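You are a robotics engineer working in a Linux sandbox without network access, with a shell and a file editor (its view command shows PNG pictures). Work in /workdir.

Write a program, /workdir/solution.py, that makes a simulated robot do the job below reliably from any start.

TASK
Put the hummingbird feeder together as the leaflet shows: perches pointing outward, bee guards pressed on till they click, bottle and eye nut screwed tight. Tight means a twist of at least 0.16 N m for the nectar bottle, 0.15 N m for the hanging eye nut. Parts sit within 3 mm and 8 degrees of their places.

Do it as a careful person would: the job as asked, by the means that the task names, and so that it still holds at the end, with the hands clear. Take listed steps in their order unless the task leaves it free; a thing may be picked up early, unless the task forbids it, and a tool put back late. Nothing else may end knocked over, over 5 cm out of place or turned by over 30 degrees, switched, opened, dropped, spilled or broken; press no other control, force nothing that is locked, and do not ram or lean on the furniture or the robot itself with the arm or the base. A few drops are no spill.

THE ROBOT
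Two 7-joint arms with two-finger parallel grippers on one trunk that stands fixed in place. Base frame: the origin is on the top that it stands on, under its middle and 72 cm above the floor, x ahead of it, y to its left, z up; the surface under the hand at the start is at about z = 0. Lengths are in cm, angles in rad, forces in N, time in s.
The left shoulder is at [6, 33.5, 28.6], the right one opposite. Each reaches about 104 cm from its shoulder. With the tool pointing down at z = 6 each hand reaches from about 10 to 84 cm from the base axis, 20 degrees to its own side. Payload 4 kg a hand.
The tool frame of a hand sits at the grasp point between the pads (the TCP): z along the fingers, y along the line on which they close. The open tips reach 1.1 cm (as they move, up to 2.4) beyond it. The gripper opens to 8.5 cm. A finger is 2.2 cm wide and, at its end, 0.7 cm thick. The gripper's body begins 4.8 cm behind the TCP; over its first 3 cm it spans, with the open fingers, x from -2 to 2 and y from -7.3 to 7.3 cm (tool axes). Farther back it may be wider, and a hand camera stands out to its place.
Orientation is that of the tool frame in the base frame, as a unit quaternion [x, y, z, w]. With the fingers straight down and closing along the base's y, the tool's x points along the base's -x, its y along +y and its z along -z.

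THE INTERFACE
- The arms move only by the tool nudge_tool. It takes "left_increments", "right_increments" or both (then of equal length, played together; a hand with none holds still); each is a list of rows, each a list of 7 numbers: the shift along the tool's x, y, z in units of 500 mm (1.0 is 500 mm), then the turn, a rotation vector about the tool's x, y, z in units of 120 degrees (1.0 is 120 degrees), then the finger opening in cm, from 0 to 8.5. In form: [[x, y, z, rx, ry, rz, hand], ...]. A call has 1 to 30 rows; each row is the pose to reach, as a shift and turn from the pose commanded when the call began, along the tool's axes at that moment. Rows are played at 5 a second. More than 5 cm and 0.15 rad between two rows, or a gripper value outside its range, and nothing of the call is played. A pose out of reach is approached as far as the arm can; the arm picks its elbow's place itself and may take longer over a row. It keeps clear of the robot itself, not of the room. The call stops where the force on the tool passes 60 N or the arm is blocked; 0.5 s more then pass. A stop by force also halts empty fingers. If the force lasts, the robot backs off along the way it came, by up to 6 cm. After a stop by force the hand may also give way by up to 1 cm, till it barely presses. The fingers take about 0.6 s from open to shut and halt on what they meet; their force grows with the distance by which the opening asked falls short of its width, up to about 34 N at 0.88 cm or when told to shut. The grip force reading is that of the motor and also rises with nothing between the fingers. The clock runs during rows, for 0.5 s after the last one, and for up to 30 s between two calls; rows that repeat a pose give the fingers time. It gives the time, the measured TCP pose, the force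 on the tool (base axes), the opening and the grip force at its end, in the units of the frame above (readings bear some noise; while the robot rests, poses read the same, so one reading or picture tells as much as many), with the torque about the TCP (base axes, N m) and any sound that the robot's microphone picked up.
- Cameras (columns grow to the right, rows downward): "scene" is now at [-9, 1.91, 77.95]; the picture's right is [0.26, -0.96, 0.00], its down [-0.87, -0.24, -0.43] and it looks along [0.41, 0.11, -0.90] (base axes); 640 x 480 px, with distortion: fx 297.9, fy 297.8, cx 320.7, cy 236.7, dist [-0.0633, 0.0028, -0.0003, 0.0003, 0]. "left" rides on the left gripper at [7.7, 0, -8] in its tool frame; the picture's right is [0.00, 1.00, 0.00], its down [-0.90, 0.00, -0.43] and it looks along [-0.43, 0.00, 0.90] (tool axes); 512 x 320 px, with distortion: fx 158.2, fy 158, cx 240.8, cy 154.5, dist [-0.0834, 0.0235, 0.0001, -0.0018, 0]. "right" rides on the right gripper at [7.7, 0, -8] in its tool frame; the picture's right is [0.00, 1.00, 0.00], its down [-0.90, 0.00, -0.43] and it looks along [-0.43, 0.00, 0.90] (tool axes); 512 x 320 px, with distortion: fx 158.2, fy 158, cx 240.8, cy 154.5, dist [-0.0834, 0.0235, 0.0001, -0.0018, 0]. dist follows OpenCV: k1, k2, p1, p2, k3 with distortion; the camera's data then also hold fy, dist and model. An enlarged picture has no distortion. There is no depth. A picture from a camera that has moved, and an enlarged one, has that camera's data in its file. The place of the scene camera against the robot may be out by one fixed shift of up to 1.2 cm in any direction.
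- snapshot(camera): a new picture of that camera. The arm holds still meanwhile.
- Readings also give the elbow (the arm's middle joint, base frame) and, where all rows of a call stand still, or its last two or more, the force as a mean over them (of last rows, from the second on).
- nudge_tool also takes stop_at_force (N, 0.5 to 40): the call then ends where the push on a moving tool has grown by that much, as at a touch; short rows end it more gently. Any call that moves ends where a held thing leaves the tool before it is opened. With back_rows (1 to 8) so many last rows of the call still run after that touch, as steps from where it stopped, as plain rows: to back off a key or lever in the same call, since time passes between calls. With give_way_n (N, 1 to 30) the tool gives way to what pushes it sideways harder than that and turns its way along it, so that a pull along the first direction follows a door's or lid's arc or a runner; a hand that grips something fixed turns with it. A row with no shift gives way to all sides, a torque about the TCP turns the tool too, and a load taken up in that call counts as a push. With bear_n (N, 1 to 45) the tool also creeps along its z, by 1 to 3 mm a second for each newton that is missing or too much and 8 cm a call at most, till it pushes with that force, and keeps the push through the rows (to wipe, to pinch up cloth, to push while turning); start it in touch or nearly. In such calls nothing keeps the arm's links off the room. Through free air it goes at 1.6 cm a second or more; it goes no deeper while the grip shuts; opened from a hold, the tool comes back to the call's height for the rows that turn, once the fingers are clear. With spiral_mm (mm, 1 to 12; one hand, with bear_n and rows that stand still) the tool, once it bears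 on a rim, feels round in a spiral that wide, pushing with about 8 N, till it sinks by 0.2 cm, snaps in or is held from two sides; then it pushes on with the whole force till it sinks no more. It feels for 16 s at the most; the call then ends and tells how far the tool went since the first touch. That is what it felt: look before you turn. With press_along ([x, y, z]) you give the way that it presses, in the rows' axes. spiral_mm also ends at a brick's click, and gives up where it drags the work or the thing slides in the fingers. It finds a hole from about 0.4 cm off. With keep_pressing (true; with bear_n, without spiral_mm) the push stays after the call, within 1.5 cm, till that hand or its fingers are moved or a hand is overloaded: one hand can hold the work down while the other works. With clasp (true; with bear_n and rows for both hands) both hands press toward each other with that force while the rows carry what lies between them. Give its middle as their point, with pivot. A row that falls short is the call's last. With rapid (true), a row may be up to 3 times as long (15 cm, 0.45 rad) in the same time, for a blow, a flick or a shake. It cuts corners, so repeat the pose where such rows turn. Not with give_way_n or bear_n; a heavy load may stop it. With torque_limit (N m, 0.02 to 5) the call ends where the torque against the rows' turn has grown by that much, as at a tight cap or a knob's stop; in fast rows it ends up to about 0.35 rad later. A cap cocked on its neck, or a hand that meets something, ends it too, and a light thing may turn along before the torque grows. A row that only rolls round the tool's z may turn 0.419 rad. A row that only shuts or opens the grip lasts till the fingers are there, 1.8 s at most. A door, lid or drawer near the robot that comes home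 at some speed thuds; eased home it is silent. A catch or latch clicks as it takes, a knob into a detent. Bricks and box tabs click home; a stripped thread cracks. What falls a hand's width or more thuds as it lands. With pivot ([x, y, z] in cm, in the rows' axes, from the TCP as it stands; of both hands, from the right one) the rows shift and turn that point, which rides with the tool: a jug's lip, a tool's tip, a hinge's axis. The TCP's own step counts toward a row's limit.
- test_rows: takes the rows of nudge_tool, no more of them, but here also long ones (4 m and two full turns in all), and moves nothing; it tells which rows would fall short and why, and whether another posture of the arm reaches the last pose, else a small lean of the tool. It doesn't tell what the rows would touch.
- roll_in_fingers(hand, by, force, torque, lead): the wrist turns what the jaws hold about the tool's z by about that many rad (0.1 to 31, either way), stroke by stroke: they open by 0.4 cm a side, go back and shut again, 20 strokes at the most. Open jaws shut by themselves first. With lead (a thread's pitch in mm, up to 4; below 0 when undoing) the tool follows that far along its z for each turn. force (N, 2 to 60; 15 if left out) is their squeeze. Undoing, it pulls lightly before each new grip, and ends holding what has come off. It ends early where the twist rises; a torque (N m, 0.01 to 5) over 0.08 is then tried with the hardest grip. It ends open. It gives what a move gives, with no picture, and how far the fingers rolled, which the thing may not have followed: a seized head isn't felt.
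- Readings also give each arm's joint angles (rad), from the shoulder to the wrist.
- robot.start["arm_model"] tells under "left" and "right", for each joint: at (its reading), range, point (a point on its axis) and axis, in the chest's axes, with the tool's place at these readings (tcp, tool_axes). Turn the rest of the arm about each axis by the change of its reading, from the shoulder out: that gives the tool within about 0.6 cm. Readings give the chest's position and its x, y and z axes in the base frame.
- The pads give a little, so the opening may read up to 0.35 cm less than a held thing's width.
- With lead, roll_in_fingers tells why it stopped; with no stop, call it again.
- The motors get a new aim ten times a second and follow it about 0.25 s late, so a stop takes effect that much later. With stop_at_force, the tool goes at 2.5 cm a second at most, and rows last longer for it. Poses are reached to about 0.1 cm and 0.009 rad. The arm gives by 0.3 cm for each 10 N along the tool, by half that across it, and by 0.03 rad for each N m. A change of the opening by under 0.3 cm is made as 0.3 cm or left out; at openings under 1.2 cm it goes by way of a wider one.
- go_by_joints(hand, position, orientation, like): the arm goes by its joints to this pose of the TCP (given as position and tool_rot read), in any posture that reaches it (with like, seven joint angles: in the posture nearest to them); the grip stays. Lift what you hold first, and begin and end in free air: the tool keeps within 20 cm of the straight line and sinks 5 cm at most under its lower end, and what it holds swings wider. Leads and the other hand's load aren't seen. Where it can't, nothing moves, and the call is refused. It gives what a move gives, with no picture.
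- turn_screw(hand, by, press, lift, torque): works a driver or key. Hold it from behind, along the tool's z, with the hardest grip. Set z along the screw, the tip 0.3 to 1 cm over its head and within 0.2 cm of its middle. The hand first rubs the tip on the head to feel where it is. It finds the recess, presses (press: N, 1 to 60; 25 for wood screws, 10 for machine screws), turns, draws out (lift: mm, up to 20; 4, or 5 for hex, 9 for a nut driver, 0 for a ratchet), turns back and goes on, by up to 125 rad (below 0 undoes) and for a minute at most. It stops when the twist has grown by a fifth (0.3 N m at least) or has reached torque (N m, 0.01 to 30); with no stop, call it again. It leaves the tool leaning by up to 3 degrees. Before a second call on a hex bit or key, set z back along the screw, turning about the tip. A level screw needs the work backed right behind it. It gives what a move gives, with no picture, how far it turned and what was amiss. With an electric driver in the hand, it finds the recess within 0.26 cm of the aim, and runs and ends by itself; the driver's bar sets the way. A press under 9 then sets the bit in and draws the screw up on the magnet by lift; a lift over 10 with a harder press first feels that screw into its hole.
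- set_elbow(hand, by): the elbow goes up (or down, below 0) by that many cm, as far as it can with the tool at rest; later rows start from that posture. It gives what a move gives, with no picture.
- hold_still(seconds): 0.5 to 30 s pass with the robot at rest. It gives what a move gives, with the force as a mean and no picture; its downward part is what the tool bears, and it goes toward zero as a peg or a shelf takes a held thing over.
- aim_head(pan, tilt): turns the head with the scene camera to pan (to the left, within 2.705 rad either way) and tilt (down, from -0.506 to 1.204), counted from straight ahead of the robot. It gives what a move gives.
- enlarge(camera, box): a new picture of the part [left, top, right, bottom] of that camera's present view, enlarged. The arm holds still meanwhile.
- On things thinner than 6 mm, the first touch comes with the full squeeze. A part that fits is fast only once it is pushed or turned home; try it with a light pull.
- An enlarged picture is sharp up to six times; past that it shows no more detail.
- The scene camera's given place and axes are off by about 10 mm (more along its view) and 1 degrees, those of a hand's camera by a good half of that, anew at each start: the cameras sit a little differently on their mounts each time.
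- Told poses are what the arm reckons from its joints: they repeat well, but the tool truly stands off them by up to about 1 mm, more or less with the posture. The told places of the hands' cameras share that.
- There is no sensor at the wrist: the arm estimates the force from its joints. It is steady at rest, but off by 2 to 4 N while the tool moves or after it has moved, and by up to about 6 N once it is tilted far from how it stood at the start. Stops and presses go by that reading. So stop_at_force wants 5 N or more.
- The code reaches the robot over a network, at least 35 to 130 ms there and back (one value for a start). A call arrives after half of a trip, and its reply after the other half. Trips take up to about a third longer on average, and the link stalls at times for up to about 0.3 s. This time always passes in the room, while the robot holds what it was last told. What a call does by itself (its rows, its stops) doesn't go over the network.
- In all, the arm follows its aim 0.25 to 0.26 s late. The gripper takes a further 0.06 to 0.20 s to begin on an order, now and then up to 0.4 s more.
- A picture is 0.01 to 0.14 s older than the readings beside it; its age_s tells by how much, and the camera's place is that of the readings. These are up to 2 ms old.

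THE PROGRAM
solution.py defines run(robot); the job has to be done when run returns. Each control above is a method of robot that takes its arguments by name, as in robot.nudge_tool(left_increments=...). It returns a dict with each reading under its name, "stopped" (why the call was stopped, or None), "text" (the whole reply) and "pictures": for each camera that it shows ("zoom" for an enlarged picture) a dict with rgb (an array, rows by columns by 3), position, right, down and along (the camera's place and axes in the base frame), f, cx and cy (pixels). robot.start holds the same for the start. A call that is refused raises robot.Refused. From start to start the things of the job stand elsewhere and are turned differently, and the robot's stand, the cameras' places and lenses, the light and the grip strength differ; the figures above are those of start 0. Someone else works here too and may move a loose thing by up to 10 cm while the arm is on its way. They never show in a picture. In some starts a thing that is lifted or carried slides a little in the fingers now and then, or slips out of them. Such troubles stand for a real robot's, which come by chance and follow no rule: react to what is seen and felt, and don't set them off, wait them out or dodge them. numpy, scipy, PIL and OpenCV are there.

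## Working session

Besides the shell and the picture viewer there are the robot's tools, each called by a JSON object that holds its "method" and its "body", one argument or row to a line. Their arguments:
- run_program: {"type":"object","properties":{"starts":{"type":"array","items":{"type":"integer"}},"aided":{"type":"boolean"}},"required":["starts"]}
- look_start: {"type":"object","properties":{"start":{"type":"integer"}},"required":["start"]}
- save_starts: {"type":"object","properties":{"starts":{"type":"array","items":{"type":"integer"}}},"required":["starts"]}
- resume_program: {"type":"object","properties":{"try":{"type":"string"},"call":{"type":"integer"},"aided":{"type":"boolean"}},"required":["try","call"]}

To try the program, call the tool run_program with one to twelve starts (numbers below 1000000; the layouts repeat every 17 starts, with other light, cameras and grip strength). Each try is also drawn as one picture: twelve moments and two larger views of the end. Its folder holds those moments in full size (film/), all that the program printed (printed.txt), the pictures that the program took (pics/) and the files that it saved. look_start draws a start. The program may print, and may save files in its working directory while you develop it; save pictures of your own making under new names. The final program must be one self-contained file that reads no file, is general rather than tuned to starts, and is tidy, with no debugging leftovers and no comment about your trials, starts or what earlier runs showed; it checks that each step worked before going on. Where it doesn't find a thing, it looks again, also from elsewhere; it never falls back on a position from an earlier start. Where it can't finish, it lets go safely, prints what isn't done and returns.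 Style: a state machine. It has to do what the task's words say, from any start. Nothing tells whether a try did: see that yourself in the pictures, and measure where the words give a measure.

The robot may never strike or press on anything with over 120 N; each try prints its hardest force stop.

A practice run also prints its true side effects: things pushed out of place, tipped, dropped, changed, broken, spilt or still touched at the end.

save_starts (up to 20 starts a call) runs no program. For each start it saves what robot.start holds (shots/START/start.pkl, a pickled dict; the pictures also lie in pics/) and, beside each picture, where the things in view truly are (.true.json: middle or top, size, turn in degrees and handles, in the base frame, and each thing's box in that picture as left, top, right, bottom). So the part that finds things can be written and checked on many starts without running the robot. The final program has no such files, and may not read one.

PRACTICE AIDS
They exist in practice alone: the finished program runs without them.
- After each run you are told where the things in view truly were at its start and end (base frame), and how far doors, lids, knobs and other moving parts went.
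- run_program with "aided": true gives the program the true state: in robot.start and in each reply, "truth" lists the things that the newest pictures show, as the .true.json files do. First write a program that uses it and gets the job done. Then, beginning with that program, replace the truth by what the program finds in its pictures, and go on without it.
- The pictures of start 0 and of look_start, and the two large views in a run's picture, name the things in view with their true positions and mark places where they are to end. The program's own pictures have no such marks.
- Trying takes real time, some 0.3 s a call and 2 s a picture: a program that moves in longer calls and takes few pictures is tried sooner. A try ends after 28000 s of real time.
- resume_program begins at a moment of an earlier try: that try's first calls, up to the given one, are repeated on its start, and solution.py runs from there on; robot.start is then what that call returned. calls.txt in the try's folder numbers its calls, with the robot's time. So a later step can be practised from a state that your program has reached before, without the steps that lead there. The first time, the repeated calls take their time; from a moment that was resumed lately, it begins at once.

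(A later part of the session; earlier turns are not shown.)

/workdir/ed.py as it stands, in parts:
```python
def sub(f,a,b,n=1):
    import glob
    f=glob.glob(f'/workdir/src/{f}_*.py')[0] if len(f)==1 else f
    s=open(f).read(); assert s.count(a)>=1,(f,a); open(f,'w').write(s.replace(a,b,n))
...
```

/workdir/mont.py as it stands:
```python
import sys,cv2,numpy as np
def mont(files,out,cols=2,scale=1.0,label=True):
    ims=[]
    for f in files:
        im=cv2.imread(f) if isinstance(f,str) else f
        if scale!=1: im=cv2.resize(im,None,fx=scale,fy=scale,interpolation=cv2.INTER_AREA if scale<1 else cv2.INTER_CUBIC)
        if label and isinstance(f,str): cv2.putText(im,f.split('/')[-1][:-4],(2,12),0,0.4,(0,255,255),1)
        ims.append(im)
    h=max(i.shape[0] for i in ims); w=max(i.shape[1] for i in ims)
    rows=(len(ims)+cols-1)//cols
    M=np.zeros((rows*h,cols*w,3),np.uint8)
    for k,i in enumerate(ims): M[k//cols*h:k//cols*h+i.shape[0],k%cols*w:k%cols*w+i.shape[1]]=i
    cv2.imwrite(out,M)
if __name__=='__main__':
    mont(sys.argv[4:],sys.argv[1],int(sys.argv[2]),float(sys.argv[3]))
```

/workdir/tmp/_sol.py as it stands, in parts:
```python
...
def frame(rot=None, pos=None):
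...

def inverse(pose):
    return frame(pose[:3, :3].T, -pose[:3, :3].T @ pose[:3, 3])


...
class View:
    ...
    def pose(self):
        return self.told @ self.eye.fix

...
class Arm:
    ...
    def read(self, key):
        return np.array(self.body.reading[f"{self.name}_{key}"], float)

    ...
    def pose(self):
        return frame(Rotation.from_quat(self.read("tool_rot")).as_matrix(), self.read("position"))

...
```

```bash
cd /workdir && cat ed.py && python - <<'E'
exec(open('ed.py').read())
sub('a','''def inverse(pose):
    return frame(pose[:3, :3].T, -pose[:3, :3].T @ pose[:3, 3])
''','''def inverse(pose):
    return np.linalg.inv(pose)
''')
E
grep -v 'None$' runs/012_start13/log.txt | grep -v ' more ' | grep -v 'track_feeder True' | cut -c1-170 | head -215
```

```text
def sub(f,a,b,n=1):
    import glob
    f=glob.glob(f'/workdir/src/{f}_*.py')[0] if len(f)==1 else f
    s=open(f).read(); assert s.count(a)>=1,(f,a); open(f,'w').write(s.replace(a,b,n))
def between(f,a,b,new):
    import glob
    f=glob.glob(f'/workdir/src/{f}_*.py')[0] if len(f)==1 else f
    s=open(f).read(); i=s.index(a); j=s.index(b,i+1) if b else len(s); open(f,'w').write(s[:i]+new+s[j:])
[0] #0 t=0 cpu=2 survey 
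[1] #12 t=8 cpu=19 calibrate 
TROUBLE no camera gets a view of [49. -6.  2.]
[2] #29 t=70 cpu=41 recover 
[3] #29 t=70 cpu=41 survey 
[4] #40 t=78 cpu=56 calibrate 
  REFUSED go_by_joints it found no way there; nothing moved
TROUBLE no camera gets a view of [49. -6.  2.]
[5] #60 t=152 cpu=79 recover 
[6] #60 t=152 cpu=79 survey 
[7] #72 t=161 cpu=92 calibrate 
[8] #113 t=273 cpu=126 take_stock 
[9] #113 t=273 cpu=136 choose 
[10] #113 t=273 cpu=136 look cover [28.78  4.06  0.  ] tilt 0 s 0.87
[11] #116 t=289 cpu=139 make_plan cover [28.8   4.09 -0.01] tilt 0 s 0.85
[12] #116 t=289 cpu=139 look flower [30.75 -3.83  2.03] tilt 100 s 0.56
[13] #119 t=294 cpu=145 choose 
[14] #119 t=294 cpu=145 look cover [28.83  4.11 -0.02] tilt 0 s 0.85
[15] #122 t=304 cpu=149 make_plan cover [28.78  4.04 -0.03] tilt 0 s 0.87
[16] #122 t=304 cpu=149 look perch [32.02 -4.54  1.2 ] tilt 24 s 0.65
[17] #129 t=324 cpu=160 make_plan perch [32.   -4.36  1.38] tilt 21 s 0.83
   transfer left aside 0 0 3.00 lean 8>3 w 1.3 open 3.1 3.1 to [63.42 12.    1.2 ] tilt 24
[18] #129 t=324 cpu=163 pick 
   133 track True [ 0.02 -0.05 -0.01 -0.42 -0.21  0.03] z 0.15 s 0.83
[19] #137 t=344 cpu=163 carry 
   141 measure_load True [ 0.02  0.09  0.03  0.57 -0.7  -1.29] s 0.80 w 1.32 y 0.17
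[20] #141 t=349 cpu=164 set_down 
[21] #145 t=356 cpu=164 choose 
[22] #145 t=356 cpu=164 look cover [28.76  4.05 -0.02] tilt 0 s 0.92
[23] #148 t=359 cpu=166 make_plan cover [28.72  4.05 -0.02] tilt 0 s 0.87
   transfer left seat 0 0 7.21 lean 0>0 w 4.6 open 6.4 6.4 to [48.61 -6.37  2.  ] tilt 0
[24] #148 t=359 cpu=173 pick 
   152 track True [ 0.03  0.01  0.03 -0.3  -0.13  0.05] z -0.04 s 0.81
   156 nudge_tool stopped in row 4 (left hand): the held thing left the tool; the commanded pose is now the measured one 
[25] #156 t=380 cpu=173 carry 
TROUBLE the cover slipped out of the fingers
[26] #156 t=380 cpu=173 recover 
[27] #161 t=386 cpu=177 choose 
[28] #161 t=386 cpu=177 look cover [28.94  4.42 -0.01] tilt 0 s 0.88
[29] #164 t=391 cpu=179 make_plan cover [28.94  4.43 -0.  ] tilt 0 s 0.87
   transfer left seat 0 0 0.34 lean 0>0 w 4.6 open 6.4 6.4 to [48.61 -6.37  2.  ] tilt 0
[30] #164 t=391 cpu=179 pick 
   168 track True [ 0.01 -0.01  0.01 -0.17 -0.25  0.12] z -0.04 s 0.84
[31] #172 t=404 cpu=179 carry 
   176 measure_load True [ 0.1   0.19 -0.07 -0.26 -0.14 -0.08] s 0.82 w 4.37 y 0.14
[32] #177 t=410 cpu=180 insert 
   180 measure_load True [ 0.    0.   -0.02 -0.09  0.01 -0.02] s 0.81 w 4.37 y 0.15
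   182 nudge_tool stopped in row 21 (left hand): the force on the tool changed by as much as was asked; the commanded pose now l 
    release at [ 0.05 -0.04  0.08]
[33] #184 t=423 cpu=181 verify 
   187 seated True [ 0.02  0.03  0.02 -0.37 -0.15  0.26] s 0.86 seen 0.87
[34] #187 t=424 cpu=182 choose 
[35] #187 t=424 cpu=182 look flower [ 28.97 -18.03  -0.  ] tilt 0 s 0.57
[36] #190 t=430 cpu=186 choose 
[37] #190 t=430 cpu=186 look flower [ 61.63 -21.56   0.  ] tilt 0 s 0.80
[38] #199 t=453 cpu=195 make_plan flower [ 61.45 -21.39   0.7 ] tilt 10 s 0.53
   transfer right seat 0 0 1.90 lean 10>0 w 3.6 open 5.4 5.4 to [53.31 -6.14  2.41] tilt 0
[39] #199 t=453 cpu=196 pick 
   203 track True [-0.06 -0.14 -0.02 -1.64 -1.66 -1.75] z 0.48 s 0.52
TROUBLE the grip on the flower is not as planned
[40] #208 t=475 cpu=197 recover 
[41] #208 t=475 cpu=197 choose 
[42] #208 t=475 cpu=197 look flower [ 76.61 -14.92  -0.  ] tilt 0 s 0.79
[43] #215 t=489 cpu=207 make_plan flower [ 76.91 -15.08  -0.23] tilt 4 s 0.53
   transfer right seat 0 0 0.18 lean 6>10 w 3.6 open 5.4 5.4 to [53.31 -6.14  2.41] tilt 0
[44] #215 t=489 cpu=207 pick 
   219 track True [ 0.66  0.2  -0.11  1.01 -1.91  1.47] z -0.37 s 0.86
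[45] #219 t=498 cpu=207 make_plan flower [ 77.56 -14.88  -0.34] tilt 2 s 0.86
[46] #219 t=498 cpu=208 choose 
[47] #219 t=498 cpu=208 look flower [ 74.47 -25.41   2.13] tilt 123 s 0.50
[48] #222 t=503 cpu=210 choose 
[49] #222 t=503 cpu=210 look flower [ 75.46 -28.84  -0.13] tilt 0 s 0.73
[50] #229 t=513 cpu=218 make_plan flower [ 75.36 -29.01  -0.26] tilt 3 s 0.55
   transfer right seat 0 0 0.20 lean 3>0 w 3.6 open 5.4 5.4 to [53.31 -6.14  2.41] tilt 0
[51] #229 t=513 cpu=218 pick 
   234 track True [-0.14  0.19 -0.14 -2.57 -3.34  0.32] z -0.43 s 0.85
[52] #238 t=532 cpu=219 carry 
   242 measure_load True [ 0.06 -0.1   0.16  0.01 -1.1  -0.01] s 0.83 w 3.31 y -0.06
[53] #243 t=537 cpu=220 insert 
   246 measure_load True [-0.01 -0.01  0.02  0.06 -0.13  0.17] s 0.78 w 3.31 y -0.07
    local [ 0.12  0.03 -0.  ] 0.73 0.00
    release at [ 0.14 -0.01 -0.38]
[54] #250 t=549 cpu=221 verify 
   252 track_feeder False [0. 0. 0. 0. 0. 0.] z 0.00 s [0.48 0.81]
   254 seated True [-0.01 -0.06 -0.08 -2.2  -3.71  0.98] s 0.65 seen 0.88
[55] #254 t=550 cpu=223 choose 
[56] #254 t=550 cpu=223 look bee guard [ 38.26 -12.     0.  ] tilt 0 s 0.68
[57] #258 t=555 cpu=225 make_plan bee guard [ 37.85 -12.03  -0.04] tilt 0 s 0.77
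   transfer right seat 0 0 3.29 lean 0>0 w 1.7 open 3.5 3.5 to [53.05 -6.41  3.33] tilt 0
[58] #258 t=555 cpu=229 pick 
   262 track True [-0.02 -0.09 -0.05  0.42  1.11 -0.03] z -0.11 s 0.83
[59] #266 t=572 cpu=229 carry 
   270 measure_load True [-0.02 -0.07  0.33 -0.55 -0.83  0.15] s 0.80 w 1.68 y 0.00
   271 track_feeder False [0. 0. 0. 0. 0. 0.] z -0.02 s [0.48 0.81]
[60] #272 t=576 cpu=231 insert 
   275 measure_load True [-0.05  0.    0.09 -0.33  1.    0.23] s 0.74 w 1.68 y 0.00
    local [ 0.05 -0.06  0.01] 0.52 0.59
   278 nudge_tool stopped in row 5 (right hand): it sank and bears again, or is held from two sides; the commanded pose is now t {'the right tool went since the first tou
    spiral [0.07 0.01 0.03] -> [ 0.11 -0.2  -0.65]
    release at [ 0.11 -0.2  -0.65]
[61] #280 t=590 cpu=232 verify 
   283 seated True [ 0.02 -0.02 -0.06  0.02 -2.01  0.19] s 0.78 seen 0.86
[62] #283 t=591 cpu=233 choose 
[63] #283 t=591 cpu=233 look perch [ 41.29 -21.58   1.22] tilt 23 s 0.78
[64] #290 t=604 cpu=239 make_plan perch [ 41.18 -21.8    1.9 ] tilt 26 s 0.68
   transfer right seat 0 0 0.47 lean 16>10 w 1.3 open 3.1 3.1 to [56.58 -6.8   1.77] tilt 0
[65] #290 t=604 cpu=240 pick 
   294 track True [ 0.08 -0.12  0.01  1.57 -0.11 -0.42] z 0.56 s 0.62
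TROUBLE the grip on the perch is not as planned
[66] #299 t=623 cpu=240 recover 
[67] #299 t=623 cpu=240 choose 
[68] #299 t=623 cpu=240 look perch [ 29.88 -19.75   1.18] tilt 22 s 0.71
[69] #306 t=637 cpu=249 make_plan perch [ 29.75 -19.79   0.63] tilt 27 s 0.71
   transfer right seat 0 0 0.58 lean 4>30 w 1.3 open 3.1 3.1 to [56.58 -6.8   1.77] tilt 0
[70] #306 t=637 cpu=249 pick 
   312 track True [-0.48  0.18 -0.04  1.3   2.19 -0.07] z -0.60 s 0.81
[71] #312 t=656 cpu=250 make_plan perch [ 29.27 -19.62   0.59] tilt 24 s 0.81
   transfer right seat 0 0 0.53 lean 6>30 w 1.3 open 3.1 3.1 to [56.58 -6.8   1.77] tilt 0
[72] #312 t=656 cpu=250 pick 
   316 track True [-0.   -0.    0.02  0.06  0.08 -0.07] z -0.59 s 0.82
[73] #320 t=666 cpu=251 carry 
   324 measure_load True [ 0.27 -0.    0.13  0.03  5.23 -0.28] s 0.79 w 1.27 y 0.01
[74] #325 t=677 cpu=252 replan 
[75] #325 t=677 cpu=252 carry 
   328 measure_load True [-0.    0.   -0.01 -0.06  0.    0.04] s 0.79 w 1.27 y 0.01
[76] #329 t=681 cpu=254 insert 
   332 measure_load True [-0.   -0.01  0.01  0.03 -0.1  -0.04] s 0.72 w 1.27 y 0.01
    local [-0.15  0.01  0.08] 0.98 0.62
    release at [-0.13  0.11 -0.11]
[77] #336 t=693 cpu=254 verify 
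   339 seated True [-0.2   0.03  0.1   0.1   5.63  0.08] s 0.87 seen 0.54
[78] #339 t=694 cpu=256 choose 
[79] #339 t=694 cpu=256 look bottle [ 81.99 -22.13   2.81] tilt 90 s 0.47
[80] #342 t=702 cpu=258 choose 
[81] #342 t=702 cpu=258 look bottle [ 82.37 -22.58   2.89] tilt 91 s 0.48
[82] #345 t=706 cpu=260 choose 
[83] #345 t=706 cpu=260 look bottle [ 82.44 -23.01   1.19] tilt 82 s 0.55
[84] #348 t=710 cpu=262 choose 
[85] #348 t=710 cpu=262 look bottle [ 81.91 -22.72   2.8 ] tilt 90 s 0.48
[86] #351 t=714 cpu=264 choose 
[87] #351 t=714 cpu=264 look bottle [ 82.38 -22.56   2.86] tilt 91 s 0.46
[88] #354 t=719 cpu=266 make_plan bottle [ 82.42 -22.58   2.78] tilt 90 s 0.46
   transfer right seat 0 0 3.89 lean 50>40 w 5.6 open 7.4 7.4 to [49.08 -6.63  1.94] tilt 0
[89] #354 t=719 cpu=270 pick 
   360 track False [0. 0. 0. 0. 0. 0.] z -0.10 s 0.46
[90] #360 t=735 cpu=270 look bottle [ 82.42 -22.58   2.78] tilt 90 s 0.46
[91] #364 t=740 cpu=273 make_plan bottle [ 82.42 -22.32   2.69] tilt 90 s 0.46
   transfer right seat 0 0 0.26 lean 50>40 w 5.6 open 7.4 7.4 to [49.08 -6.63  1.94] tilt 0
[92] #364 t=740 cpu=273 pick 
   368 track False [0. 0. 0. 0. 0. 0.] z -0.10 s 0.46
[93] #368 t=747 cpu=274 look bottle [ 82.42 -22.32   2.69] tilt 90 s 0.46
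[94] #373 t=758 cpu=278 choose 
[95] #373 t=758 cpu=278 search 
[96] #376 t=766 cpu=280 choose 
[97] #376 t=766 cpu=280 look bottle [ 81.7  -22.4    2.08] tilt 84 s 0.46
[98] #379 t=771 cpu=283 make_plan bottle [ 82.31 -22.04   2.96] tilt 92 s 0.51
   transfer right seat 0 0 0.24 lean 52>40 w 5.6 open 7.4 7.4 to [49.08 -6.63  1.94] tilt 0
[99] #379 t=771 cpu=283 pick 
   385 track True [-0.84 -0.47 -0.25  0.53  1.55 -0.49] z -0.10 s 0.42
[100] #385 t=785 cpu=283 make_plan bottle [ 81.47 -22.51   2.71] tilt 90 s 0.42
   transfer right seat 0 0 0.28 lean 50>40 w 5.6 open 7.4 7.4 to [49.08 -6.63  1.94] tilt 0
[101] #385 t=785 cpu=284 pick 
   389 track True [-0.05  0.05 -0.02 -0.12  0.08  0.23] z -0.12 s 0.41
[102] #393 t=795 cpu=284 carry 
   399 measure_load False [0. 0. 0. 0. 0. 0.] s 0.41 w 5.59 y 0.08
[103] #399 t=807 cpu=285 replan 
[104] #399 t=807 cpu=286 carry 
   404 measure_load True [ 0.2  -0.15  0.5  -5.44  1.05 -6.44] s 0.55 w 5.59 y -0.06
[105] #404 t=819 cpu=287 set_down 
[106] #408 t=825 cpu=287 choose 
[107] #408 t=825 cpu=287 look bottle [ 85.1  -31.53   2.8 ] tilt 90 s 0.55
[108] #411 t=828 cpu=288 make_plan bottle [ 84.46 -32.28   2.72] tilt 89 s 0.47
   transfer right seat 0 0 0.31 lean 49>40 w 5.6 open 7.4 7.4 to [49.08 -6.63  1.94] tilt 0
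[109] #411 t=828 cpu=288 pick 
   415 track True [-0.05 -0.03 -0.15 -0.13  0.88 -0.81] z -0.11 s 0.44
[110] #419 t=840 cpu=289 carry 
   424 measure_load True [-0.75 -0.1  -0.16 -8.11  1.45 -9.45] s 0.38 w 5.52 y -0.05
   425 track_feeder False [0. 0. 0. 0. 0. 0.] z -0.06 s [0.48 0.81]
[111] #426 t=850 cpu=291 replan 
[112] #426 t=850 cpu=291 carry 
   429 measure_load True [ -5.13   0.46   2.17   2.36 -34.32   4.88] s 0.41 w 5.52 y 0.44
[113] #430 t=854 cpu=292 replan 
[114] #430 t=854 cpu=292 carry 
   434 measure_load True [ 6.06 -0.46 -1.9  -3.99 39.68 -8.21] s 0.46 w 5.52 y -0.01
   435 track_feeder False [0. 0. 0. 0. 0. 0.] z -0.01 s [0.48 0.81]
[115] #436 t=861 cpu=295 replan 
[116] #436 t=861 cpu=295 carry 
   440 measure_load True [ 0.26  0.03  0.25 -1.7  -0.49 -1.4 ] s 0.48 w 5.52 y -0.00
[117] #441 t=868 cpu=296 insert 
   444 measure_load True [-0.14  0.05  0.26 -0.   -2.37  0.45] s 0.54 w 5.52 y 0.00
    local [-0.23  0.06 -0.  ] 0.67 0.56
   446 nudge_tool stopped in row 8 (right hand): the force on the tool changed by as much as was asked; the commanded pose now l 
   447 nudge_tool  {'the right tool went since the first touch': [0.32, 0.11, -0.42]}
    spiral [-0.2   0.09  1.48] -> [ 0.28 -0.05  1.01]
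    release at [ 0.28 -0.05  1.01]
[118] #449 t=896 cpu=297 verify 
   451 track_feeder False [ 0.  0.  0.  0. -0.  0.] z -0.01 s [0.48 0.81]
   453 seated True [-0.25  0.13 -0.08  0.67  0.18  0.  ] s 0.65 seen 0.97
[119] #453 t=897 cpu=299 screw 
   458 track_feeder False [ 0.  0.  0.  0. -0.  0.] z -0.01 s [0.48 0.81]
     463 shut p [48.62 -6.37 14.66] q7 2.51 F [-0.6  0.6 -0.1] T [-0.02 -0.08 -0.04] w 5.57
     464 stroke 4.10 of 4.10 p [48.96 -6.32 14.49] q7 -0.95 F [ 1.1 -1.  12.1] T [-0.41  0.1  -0.03] w 5.57
   467 track_feeder False [ 0.  0.  0.  0. -0. -0.] z -0.02 s [0.48 0.81]
     472 shut p [48.37 -6.2  14.53] q7 2.62 F [-0.6 -1.2 12.8] T [ 0.02  0.13 -0.09] w 5.52
   473 nudge_tool stopped in row 3 (right hand): the torque grew by the amount asked; the commanded pose is now the measured one 
     473 stroke 0.19 of 4.10 p [48.36 -6.22 14.53] q7 2.45 F [0.8 0.1 1. ] T [ 0.12 -0.03 -0.08] w 5.52
     474 rest p [48.36 -6.2  14.53] q7 2.45 F [0.7 0.1 0.7] T [ 0.11 -0.04 -0.09] w 5.52
   479 track_feeder False [ 0.  0.  0.  0. -0.  0.] z -0.03 s [0.48 0.81]
   483 track_feeder False [ 0.  0.  0.  0. -0.  0.] z -0.03 s [0.48 0.81]
   487 track_feeder False [ 0.  0.  0.  0. -0.  0.] z -0.03 s [0.48 0.81]
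   491 track_feeder False [ 0.  0.  0.  0. -0.  0.] z -0.03 s [0.48 0.81]
[120] #495 t=969 cpu=306 verify 
   498 seated True [-0.04 -0.03 -0.06 -0.1   0.32  0.  ] s 0.70 seen 1.00
[121] #498 t=970 cpu=307 choose 
[122] #498 t=970 cpu=307 look ant moat [67.96  1.11 -0.  ] tilt 0 s 0.76
```

```bash
cd /workdir && cat vm.py && ls runs/012_start13 | grep '^v' | head -30 | tr '\n' ' '; python vm.py 012_start13 4 0.62 $(ls runs/012_start13 | grep '^v' | head -24 | sed 's/v0*//;s/.jpg//')
```

```text
"""vm.py RUN cols scale n... : montage of overlays (n) or raw pictures (rN)"""
import sys,glob,cv2
from mont import mont
r=glob.glob(f'runs/{sys.argv[1]}*')[0]; ims=[]
for n in sys.argv[4:]:
    im=cv2.imread(f'{r}/pics/{int(n[1:]):03d}_zoom.png' if n[0]=='r' else f'{r}/v{int(n):04d}.jpg')
    if im is None: print('no',n); continue
    if im.shape[1]>700: im=cv2.resize(im,None,fx=.45,fy=.45,interpolation=cv2.INTER_AREA)
    ims.append(im)
mont(ims,'tmp/a.png',int(sys.argv[2]),float(sys.argv[3]))
v0012.jpg v0016.jpg v0020.jpg v0024.jpg v0028.jpg v0040.jpg v0044.jpg v0048.jpg v0052.jpg v0058.jpg v0072.jpg v0076.jpg v0080.jpg v0084.jpg v0088.jpg v0092.jpg v0096.jpg v0100.jpg v0104.jpg v0107.jpg v0109.jpg v0111.jpg v0113.jpg v0116.jpg v0119.jpg v0122.jpg v0125.jpg v0126.jpg v0129.jpg v0133.jpg 
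```

View /workdir/tmp/a.png

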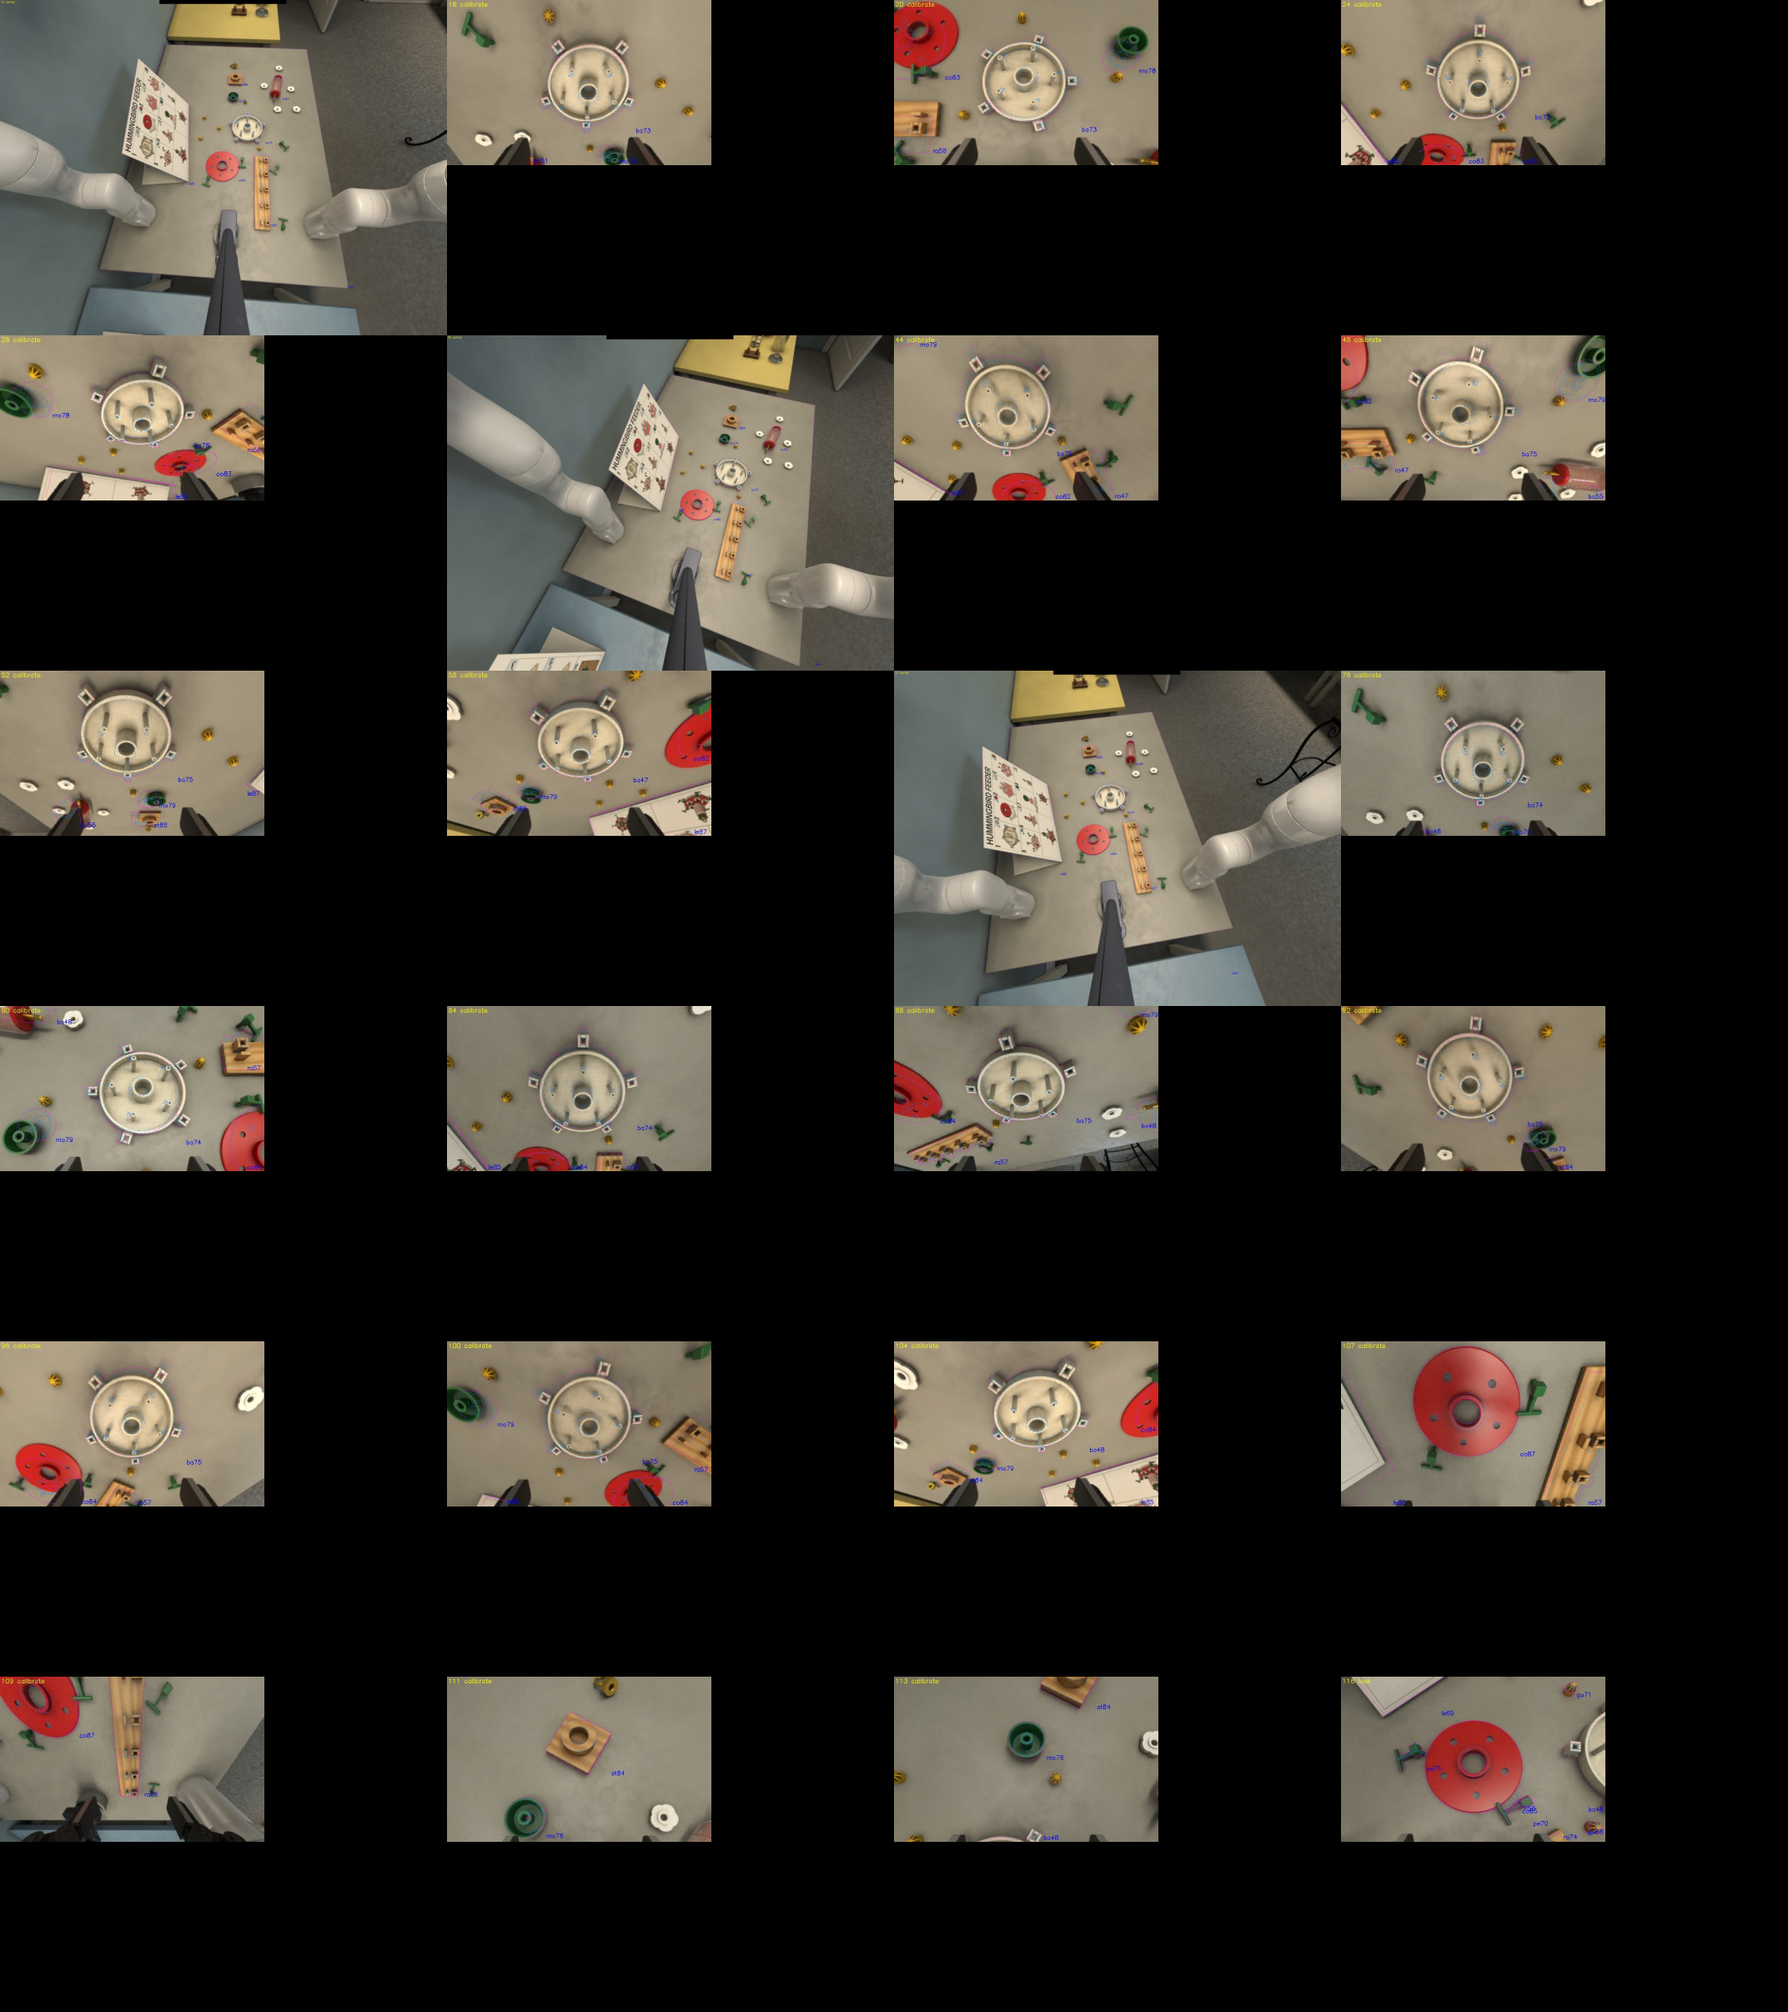

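```bash
cd /workdir && sed -n 1,395p src/e_vision.py
```

```text
# ---------------------------------------------------------------- pictures and model fitting

# How far a fit may take a thing from its expected pose: along x, y and z, and about them.
FREE = (3.0, 3.0, 3.0, 1.0, 1.0, 1.0)
LOOSE = (1.0, 1.0, 0.3, 0.3, 0.3, 1.0)
SNUG = (0.3, 0.3, 0.04, 0.03, 0.03, 0.2)
HELD = (0.06, 0.2, 0.08, 0.03, 0.1, 0.03)
FLAT = (1.0, 1.0, 0.02, 0.002, 0.002, 1.0)
SLIDING = (0.2, 0.2, 0.02, 0.001, 0.001, 0.003)


class Thing:
    """A thing of some kind at a pose that is known to within `doubt` cm."""

    def __init__(self, kind, pose, doubt=0.1):
        self.kind, self.solid, self.pose, self.doubt = kind, kind.solid, pose, doubt
        self.score, self.seen, self.failures = 0.0, 0.0, 0
        self.expect(FLAT)

    def expect(self, spread, axes=np.eye(3)):
        """Ties the next fit to the present pose, with a spread along and about the given axes."""
        rot = np.kron(np.eye(2), axes)
        self.belief, self.firmness = self.pose, rot @ np.diag(1 / np.square(spread)) @ rot.T
        return self

    @property
    def middle(self):
        return carry(self.pose, self.solid.middle)

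    @property
    def cloud(self):
        return carry(self.pose, self.solid.cloud)

    def distance(self, points, limit):
        """How far the points are from its surface; beyond their limit, only a lower bound."""
        local = carry(inverse(self.pose), points)
        distance = norm(local - np.clip(local, self.solid.low, self.solid.high))
        near, most = distance < limit, np.max(limit)
        distance[near] = np.minimum(self.kind.tree.query(local[near], distance_upper_bound=most)[0], most)
        return distance


def displace(things, motion):
    for thing in things:
        thing.pose = motion @ thing.pose


class Eye:
    """A camera, with the correction from its told pose to its true one."""

    def __init__(self, offset=0.7, twist=0.012):
        self.fix = np.eye(4)
        self.spread = np.repeat([offset, twist], 3)
        self.firmness = np.diag(1 / self.spread ** 2)


def told_pose(picture):
    axes = np.column_stack([picture[key] for key in ("right", "down", "along")])
    return frame(Rotation.from_matrix(axes).as_matrix(), picture["position"])


def ramp(value, start, end):
    return np.clip((value - start) / (end - start), 0, 1)


def hues(rgb):
    """Redness, yellowness and lightness, all on a logarithmic scale."""
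    red, green, blue = np.moveaxis(np.log(rgb + 8), -1, 0)
    return red - green, green - blue, (red + green + blue) / 3


class View:
    """An enlarged picture, which has no distortion, and the parts of the robot that hide things in it."""

    def __init__(self, picture, eye, screens=(), balls=None):
        self.eye, self.told, self.screens = eye, told_pose(picture), list(screens)
        self.focal, self.centre = picture["f"], np.array([picture["cx"], picture["cy"]])
        self.rgb = cv2.GaussianBlur(np.asarray(picture["rgb"], np.float32), (0, 0), 0.8)
        self.size, self.made, self.focus = np.array(self.rgb.shape[1::-1]), {}, (np.zeros(3), np.inf)
        red, yellow, light = hues(self.rgb[::4, ::4])
        grey = (np.abs(red) < 0.2) & (np.abs(yellow - 0.08) < 0.25) & (light > 3.9)
        self.cast = (np.median(red[grey]), np.median(yellow[grey])) if grey.sum() > 300 else (0.0, 0.1)
        self.depth = np.full(self.rgb.shape[:2], np.inf, np.float32)
        if balls is not None:
            local = self.local(balls[:, :3])
            for k in np.argsort(-local[:, 2]):
                if local[k, 2] > balls[k, 3] + 1:
                    ring = cross(unit(local[k]), [(np.cos(a), np.sin(a), 0) for a in np.arange(12) * PI / 6])
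                    corners = np.clip(self.pixels(local[k] + unit(ring) * balls[k, 3]), -9999, 9999)
                    cv2.fillConvexPoly(self.depth, corners.astype(np.int32), float(local[k, 2]))

    def around(self, point, radius, fineness=np.inf):
        """The part of the picture about a point, with at most `fineness` pixels per cm."""
        scale, middle = self.scale(point), self.project(point)
        low = np.clip(middle - 1.3 * radius * scale, 0, self.size - 24).astype(int)
        high = np.clip(middle + 1.3 * radius * scale, low + 24, self.size).astype(int)
        ratio = min(1.0, max(fineness / scale, 16 / (high - low).min()))
        part, window = copy.copy(self), np.s_[low[1]:high[1], low[0]:high[0]]
        part.rgb = cv2.resize(self.rgb[window], None, fx=ratio, fy=ratio, interpolation=cv2.INTER_AREA)
        part.size, part.made = np.array(part.rgb.shape[1::-1]), {}
        part.depth = cv2.resize(self.depth[window], tuple(part.size), interpolation=cv2.INTER_NEAREST)
        part.focal, part.centre = self.focal * ratio, (self.centre - low + 0.5) * ratio - 0.5
        return part

    def focused(self, point, radius):
        """The same view, in which only the edges within a radius of a point count."""
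        part = self.around(point, radius + 1, 45)
        part.focus = point, radius
        return part

    @property
    def pose(self):
        return self.told @ self.eye.fix

    def local(self, points):
        return carry(inverse(self.pose), points)

    def pixels(self, local):
        return local[..., :2] / np.maximum(local[..., 2:], 1e-3) * self.focal + self.centre

    def project(self, points):
        return self.pixels(self.local(points))

    def scale(self, point):
        """Pixels per cm at a point."""
        return self.focal / max(self.local(point)[2], 1.0)

    def rays(self, pixels):
        flat = (np.asarray(pixels, float) - self.centre) / self.focal
        return np.concatenate([flat, np.ones_like(flat[..., :1])], -1) @ self.pose[:3, :3].T

    def on_level(self, pixels, height):
        rays, origin = self.rays(pixels), self.pose[:3, 3]
        return origin + rays * (height - origin[2]) / np.minimum(rays[..., 2:], -1e-3)

    def shows(self, pixels, margin=2):
        return ((pixels > margin) & (pixels < self.size - 1 - margin)).all(axis=-1)

    def open_to(self, points):
        """Which points lie in the picture, with no arm in front of them."""
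        local = self.local(points)
        pixels = self.pixels(local)
        cells = np.clip(pixels, 0, self.size - 1).astype(int)
        return (self.shows(pixels, 3) & (local[..., 2] > 2) & (norm(points - self.focus[0]) < self.focus[1])
                & (local[..., 2] < self.depth[cells[..., 1], cells[..., 0]]))

    def slopes(self, shrink=1):
        """The relative slopes of three tones along the columns and the rows of the shrunk picture."""
        if shrink not in self.made:
            tone = self.rgb @ np.float32([[0.3, 0.5, 0.2], [0.9, -0.9, 0.0], [0.3, 0.3, -0.6]]).T
            if shrink > 1:
                tone = cv2.GaussianBlur(tone, (0, 0), 0.45 * shrink)[::shrink, ::shrink]
            light = cv2.GaussianBlur(tone[..., 0], (0, 0), max(8 / shrink, 3))[..., None] + 20
            self.made[shrink] = [cv2.Sobel(tone, cv2.CV_32F, dx, 1 - dx, scale=1 / 8) / light for dx in (1, 0)]
        return self.made[shrink]

    def field(self, shrink):
        """Edge directions (as doubled angles) times their distinctness, in the shrunk picture."""
        if ("field", shrink) not in self.made:
            gx, gy = self.slopes(shrink)
            doubled = np.dstack([(gx * gx - gy * gy).sum(axis=2), (2 * gx * gy).sum(axis=2)])
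            self.made["field", shrink] = doubled / (norm(doubled)[..., None] + np.float32(0.035 ** 2))
        return self.made["field", shrink]

    def stain(self, colour):
        """How surely each pixel has a colour."""
        if colour not in self.made:
            red, yellow, light = hues(self.rgb)
            red, yellow = red - self.cast[0], yellow - self.cast[1]
            if colour == "red":
                stain = ramp(red, 0.07, 0.18) * ramp(yellow - 0.2 * red, 0.15, 0.05)
            elif colour == "green":
                stain = ramp(red, -0.1, -0.3) * ramp(yellow, 0.0, 0.12)
            elif colour == "gold":
                stain = ramp(yellow - red, 0.15, 0.4) * ramp(yellow, 0.35, 0.55) * ramp(red, -0.12, -0.02)
            elif colour == "wood":
                stain = ramp(yellow, 0.1, 0.2) * ramp(red, 0.0, 0.06) * ramp(yellow - 0.3 * red, 0.0, 0.1)
            else:
                size = int(np.clip(2.4 * self.scale(self.on_level(self.size / 2, 0)), 5, 250))
                lift = cv2.morphologyEx(light, cv2.MORPH_TOPHAT, np.ones((size, size), np.uint8))
                stain = ramp(lift, 0.1, 0.22) * ramp(np.hypot(red, yellow), 0.3, 0.2)
            self.made[colour] = (stain * ramp(light, 2.7, 3.0)).astype(np.float32)
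        return self.made[colour]

    def silhouette(self, solids, rim=0):
        """The pixels that the (solid, pose) pairs cover, widened by `rim` pixels."""
        mask = np.zeros(self.size[::-1], np.uint8)
        for solid, pose in solids:
            local = self.local(carry(pose, solid.points))
            faces = solid.faces[solid.facing(carry(inverse(pose), self.pose[:3, 3]))]
            corners = np.clip(self.pixels(local), -2e4, 2e4)[faces[(local[faces, 2] > 0.5).all(axis=1)]]
            near = ((corners.max(axis=1) > 0) & (corners.min(axis=1) < self.size)).all(axis=1)
            for triangle in np.rint(corners[near] * 16).astype(np.int32):
                cv2.fillConvexPoly(mask, triangle, 1, shift=4)
        return cv2.dilate(mask, np.ones((2 * int(rim) + 1,) * 2, np.uint8)) > 0


def sample(image, pixels):
    """The image's values at pixels given as an (n, m, 2) array."""
    return cv2.remap(image, pixels.astype(np.float32), None, cv2.INTER_LINEAR, borderMode=cv2.BORDER_REPLICATE)


def shapes(things):
    return [(thing.solid, thing.pose) for thing in things]


def hidden(view, local, solids, slack=0.04):
    """Which points, given in the camera's frame, lie behind any of the (solid, pose) pairs."""
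    result = np.zeros(len(local), bool)
    for solid, pose in solids:
        pose = inverse(view.pose) @ pose
        middle = carry(pose, solid.middle)
        near = np.flatnonzero(~result & (norm(cross(unit(local), middle)) < solid.radius))
        if not len(near):
            continue
        corners = carry(pose, solid.points)[solid.faces[solid.facing(inverse(pose)[:3, 3])]]
        spans = cross(np.roll(corners, -1, axis=1), np.roll(corners, -2, axis=1))
        volume = np.sum(spans[:, 0] * corners[:, 0], axis=1)
        spans = (spans[np.abs(volume) > 1e-7] / volume[np.abs(volume) > 1e-7, None, None]).astype(np.float32)
        points = (local[near] * (1 - slack / norm(local[near]))[:, None]).astype(np.float32).T
        a, b, c = (spans[:, k] @ points for k in range(3))
        result[near] = ((np.minimum(np.minimum(a, b), c) >= 0) & (a + b + c > 1)).any(axis=0)
    return result


class Outline:
    """Points along the edges of a thing that show in a view."""

    def __init__(self, view, thing, others=(), most=500):
        self.view, self.thing, solid, inner = view, thing, thing.solid, thing.kind.inner
        eye = carry(inverse(thing.pose), view.pose[:3, 3])
        front = solid.facing(eye)[solid.sides]
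        turning = front[:, 0] != front[:, 1]
        chosen = np.flatnonzero(turning | (solid.sharp & front.any(axis=1) & (inner > 0)))
        start, end = solid.points[solid.edges[chosen]].transpose(1, 0, 2)
        lengths = norm(cross(end - start, unit(start - eye)))
        total = np.cumsum(lengths)
        step = max(2.5 / view.scale(thing.middle), min(total[-1], 80 * view.focus[1]) / (2 * most))
        marks = np.arange(step / 2, total[-1], step)
        which = np.searchsorted(total, marks)
        self.tangents = (end - start)[which]
        self.points = end[which] - self.tangents * ((total[which] - marks) / lengths[which])[:, None]
        local, _, normals = self.locate()
        keep = ~hidden(view, local, [(solid, thing.pose)])
        whole = keep.sum()
        keep &= view.open_to(carry(thing.pose, self.points))
        keep[keep] = ~hidden(view, local[keep], [*shapes(others), *view.screens])
        self.share = keep.sum() / max(whole, 1)
        local, normals = local[keep], np.pad(normals[keep], ((0, 0), (0, 1)))
        aside = normals * 2 * local[:, 2:] / view.focal
        self.rim = np.zeros(len(local))
        for sign in (1, -1):
            self.rim += sign * ~hidden(view, 50 * (local + sign * aside), [(solid, thing.pose)])
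        self.points, self.tangents = self.points[keep], self.tangents[keep]
        self.weight = np.where(self.rim != 0, 1.0, inner)

    def locate(self):
        """The points in the camera's frame and in the picture, and the edges' normals there."""
        pose = inverse(self.view.pose) @ self.thing.pose
        local = carry(pose, self.points)
        normals = unit(cross(local, self.tangents @ pose[:3, :3].T)[:, :2])
        return local, self.view.pixels(local), normals

    def seek(self, reach):
        """For each point the offset along its normal to the likeliest edge, and how distinct that is."""
        _, pixels, normals = self.locate()
        span = int(np.ceil(2 * reach)) + 1
        steps = np.arange(-span, span + 1)
        probe = pixels[:, None] + steps[:, None] * normals[:, None]
        gx, gy = (sample(slope, probe) for slope in self.view.slopes())
        nx, ny = normals[:, 0, None, None], normals[:, 1, None, None]
        across = norm(gx * nx + gy * ny)
        strength = np.maximum(across - 1.2 * norm(gx * ny - gy * nx), 0)[:, 1:-1]
        before, here, after = across[:, :-2], across[:, 1:-1], across[:, 2:]
        peak = (here >= before) & (here > after)
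        merit = peak * strength / (strength + 0.04) * np.exp(-0.5 * (steps[1:-1] / reach) ** 2)
        best = np.arange(len(pixels)), merit.argmax(axis=1)
        bend = np.minimum(before - 2 * here + after, -1e-6)[best]
        offset = steps[1:-1][best[1]] + np.clip(0.5 * (before - after)[best] / bend, -0.5, 0.5)
        distinct = (peak * strength)[best] ** 2
        self.marks = pixels + offset[:, None] * normals
        self.trust = distinct / (distinct + 0.012 ** 2)
        return offset

    def match(self):
        """The weighted share of the points that have an edge on them."""
        if not self.weight.sum():
            return 0.0
        tolerance = max(1.1, 0.035 * self.view.scale(self.thing.middle))
        close = np.exp(-0.5 * (self.seek(tolerance) / tolerance) ** 2)
        return float(np.average(self.trust * close, weights=self.weight))

    def best_shift(self, reach):
        """Slides the outline by up to `reach` pixels: the best agreement and its shift."""
        if self.weight.sum() < 5:
            return 0.0, np.zeros(2)
        _, pixels, normals = self.locate()
        shrink = int(np.clip(np.ptp(pixels, axis=0).max() / 70, 1, 4))
        span = int(np.ceil(reach / shrink))
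        field = np.pad(self.view.field(shrink), ((span, span + 1), (span, span + 1), (0, 0)))
        cells = np.rint(pixels / shrink).astype(int)
        low, high = cells.min(axis=0), cells.max(axis=0) + 1
        stamp = np.zeros((*(high - low)[::-1], 2), np.float32)
        doubled = np.column_stack([normals[:, 0] ** 2 - normals[:, 1] ** 2, 2 * normals[:, 0] * normals[:, 1]])
        np.add.at(stamp, tuple((cells - low).T[::-1]), doubled * self.weight[:, None] / self.weight.sum())
        agreement = cv2.matchTemplate(field[low[1]:high[1] + 2 * span, low[0]:high[0] + 2 * span], stamp, cv2.TM_CCORR)
        _, top, _, where = cv2.minMaxLoc(agreement)
        return top, (np.array(where) - span) * float(shrink)


def slide(view, thing, reach, others=(), level=True):
    """Moves a thing by up to `reach` cm to where its edges agree best with the picture."""
    middle = thing.middle
    agreement, moved = Outline(view, thing, others, 350).best_shift(reach * view.scale(middle))
    pixel = view.project(middle) + moved
    across = view.pose[:3, 3] + view.rays(pixel) * view.local(middle)[2]
    thing.pose = shift((view.on_level(pixel, middle[2]) if level else across) - middle) @ thing.pose
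    return agreement


def fit(things, views, reaches=(5, 3, 1.5, 1.2), others=(), eyes=(), riders=()):
    """Fits the things' poses, and the given cameras' corrections, to the edges in the views.

    Riders move as one with the first thing; others only hide edges.
    """
    slots = {id(item): slice(6 * k, 6 * k + 6) for k, item in enumerate([*things, *eyes])}
    for reach in reaches:
        outlines = [Outline(view, thing, [other for other in (*others, *things, *riders) if other is not thing])
                    for view in views for thing in (*things, *riders)]
        outlines = [outline for outline in outlines if outline.weight.sum() > 5]
        for step in range(4):
            square, pull = np.zeros((6 * len(slots),) * 2), np.zeros(6 * len(slots))
            for item in (*things, *eyes):
                if item in eyes:
                    error = np.r_[item.fix[:3, 3], rotvec(item.fix[:3, :3])]
                else:
                    error = np.r_[item.middle - carry(item.belief, item.solid.middle),
                                  rotvec(item.pose[:3, :3] @ item.belief[:3, :3].T)]
                square[slots[id(item)], slots[id(item)]] = item.firmness
                pull[slots[id(item)]] = -item.firmness @ error
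            for outline in outlines:
                view, thing = outline.view, things[0] if outline.thing in riders else outline.thing
                if step % 2 == 0:
                    outline.seek(reach)
                local, pixels, normals = outline.locate()
                miss = np.sum((outline.marks - pixels) * normals, axis=1)
                weight = outline.weight * outline.trust / (1 + (miss / (0.7 * reach)) ** 2) ** 2
                weight *= min(1.0, 80 / outline.weight.sum()) / 0.6 ** 2
                slope = np.column_stack([normals, -np.sum(normals * local[:, :2], axis=1) / local[:, 2]])
                slope *= view.focal / local[:, 2:]
                world = slope @ view.pose[:3, :3].T
                lever = carry(outline.thing.pose, outline.points) - thing.middle
                jac = np.zeros((len(miss), len(pull)))
                jac[:, slots[id(thing)]] = np.hstack([world, cross(lever, world)])
                if view.eye in eyes:
                    jac[:, slots[id(view.eye)]] = -np.hstack([slope, cross(local, slope)])
                square += jac.T @ (jac * weight[:, None])
                pull += jac.T @ (miss * weight)
            change = np.linalg.solve(square, pull).reshape(-1, 2, 3)
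            for thing, (move, twist) in zip(things, change):
                displace([thing, *riders] if thing is things[0] else [thing], shift(move) @ turn_about(twist, thing.middle))
            for eye, (move, twist) in zip(eyes, change[len(things):]):
                eye.fix = eye.fix @ shift(move) @ turn(twist)
    for thing in (*things, *riders):
        own = [outline for outline in outlines if outline.thing is thing]
        thing.seen = max((outline.share for outline in own), default=0.0)
        thing.score = min((outline.match() for outline in own if outline.share > 0.4 * thing.seen), default=0.0)


def align_eye(eye, views, poses, solid):
    """Sets a camera's correction so that a solid's poses, found view by view, become one on the table."""
    marks = solid.middle + solid.radius * np.array([X, -X, Y, -Y]) * 0.7
    local = [view.local(carry(pose, marks)) for view, pose in zip(views, poses)]

    def unpack(values):
        return shift(values[:3]) @ turn(values[3:6]), shift(*values[6:8], 0) @ turn(Z * values[8])

    def misses(values):
        fix, pose = unpack(values)
        errors = [carry(view.told @ fix, seen) - carry(pose, marks) for view, seen in zip(views, local)]
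        return np.r_[np.ravel(errors) / 0.1, values[:6] / eye.spread]

    eye.fix, pose = unpack(least_squares(misses, np.r_[np.zeros(6), poses[0][:2, 3], heading(poses[0])]).x)
    return pose



def aim_eye(view, pixels, points):
    """Sets a view's camera correction so that known points appear at their pixels."""
    def misses(values):
        view.eye.fix = shift(values[:3]) @ turn(values[3:])
        return np.r_[np.ravel(view.project(points) - pixels) / 1.5, values / view.eye.spread]

    misses(least_squares(misses, np.zeros(6), loss="cauchy", f_scale=3.0, x_scale=view.eye.spread).x)
```

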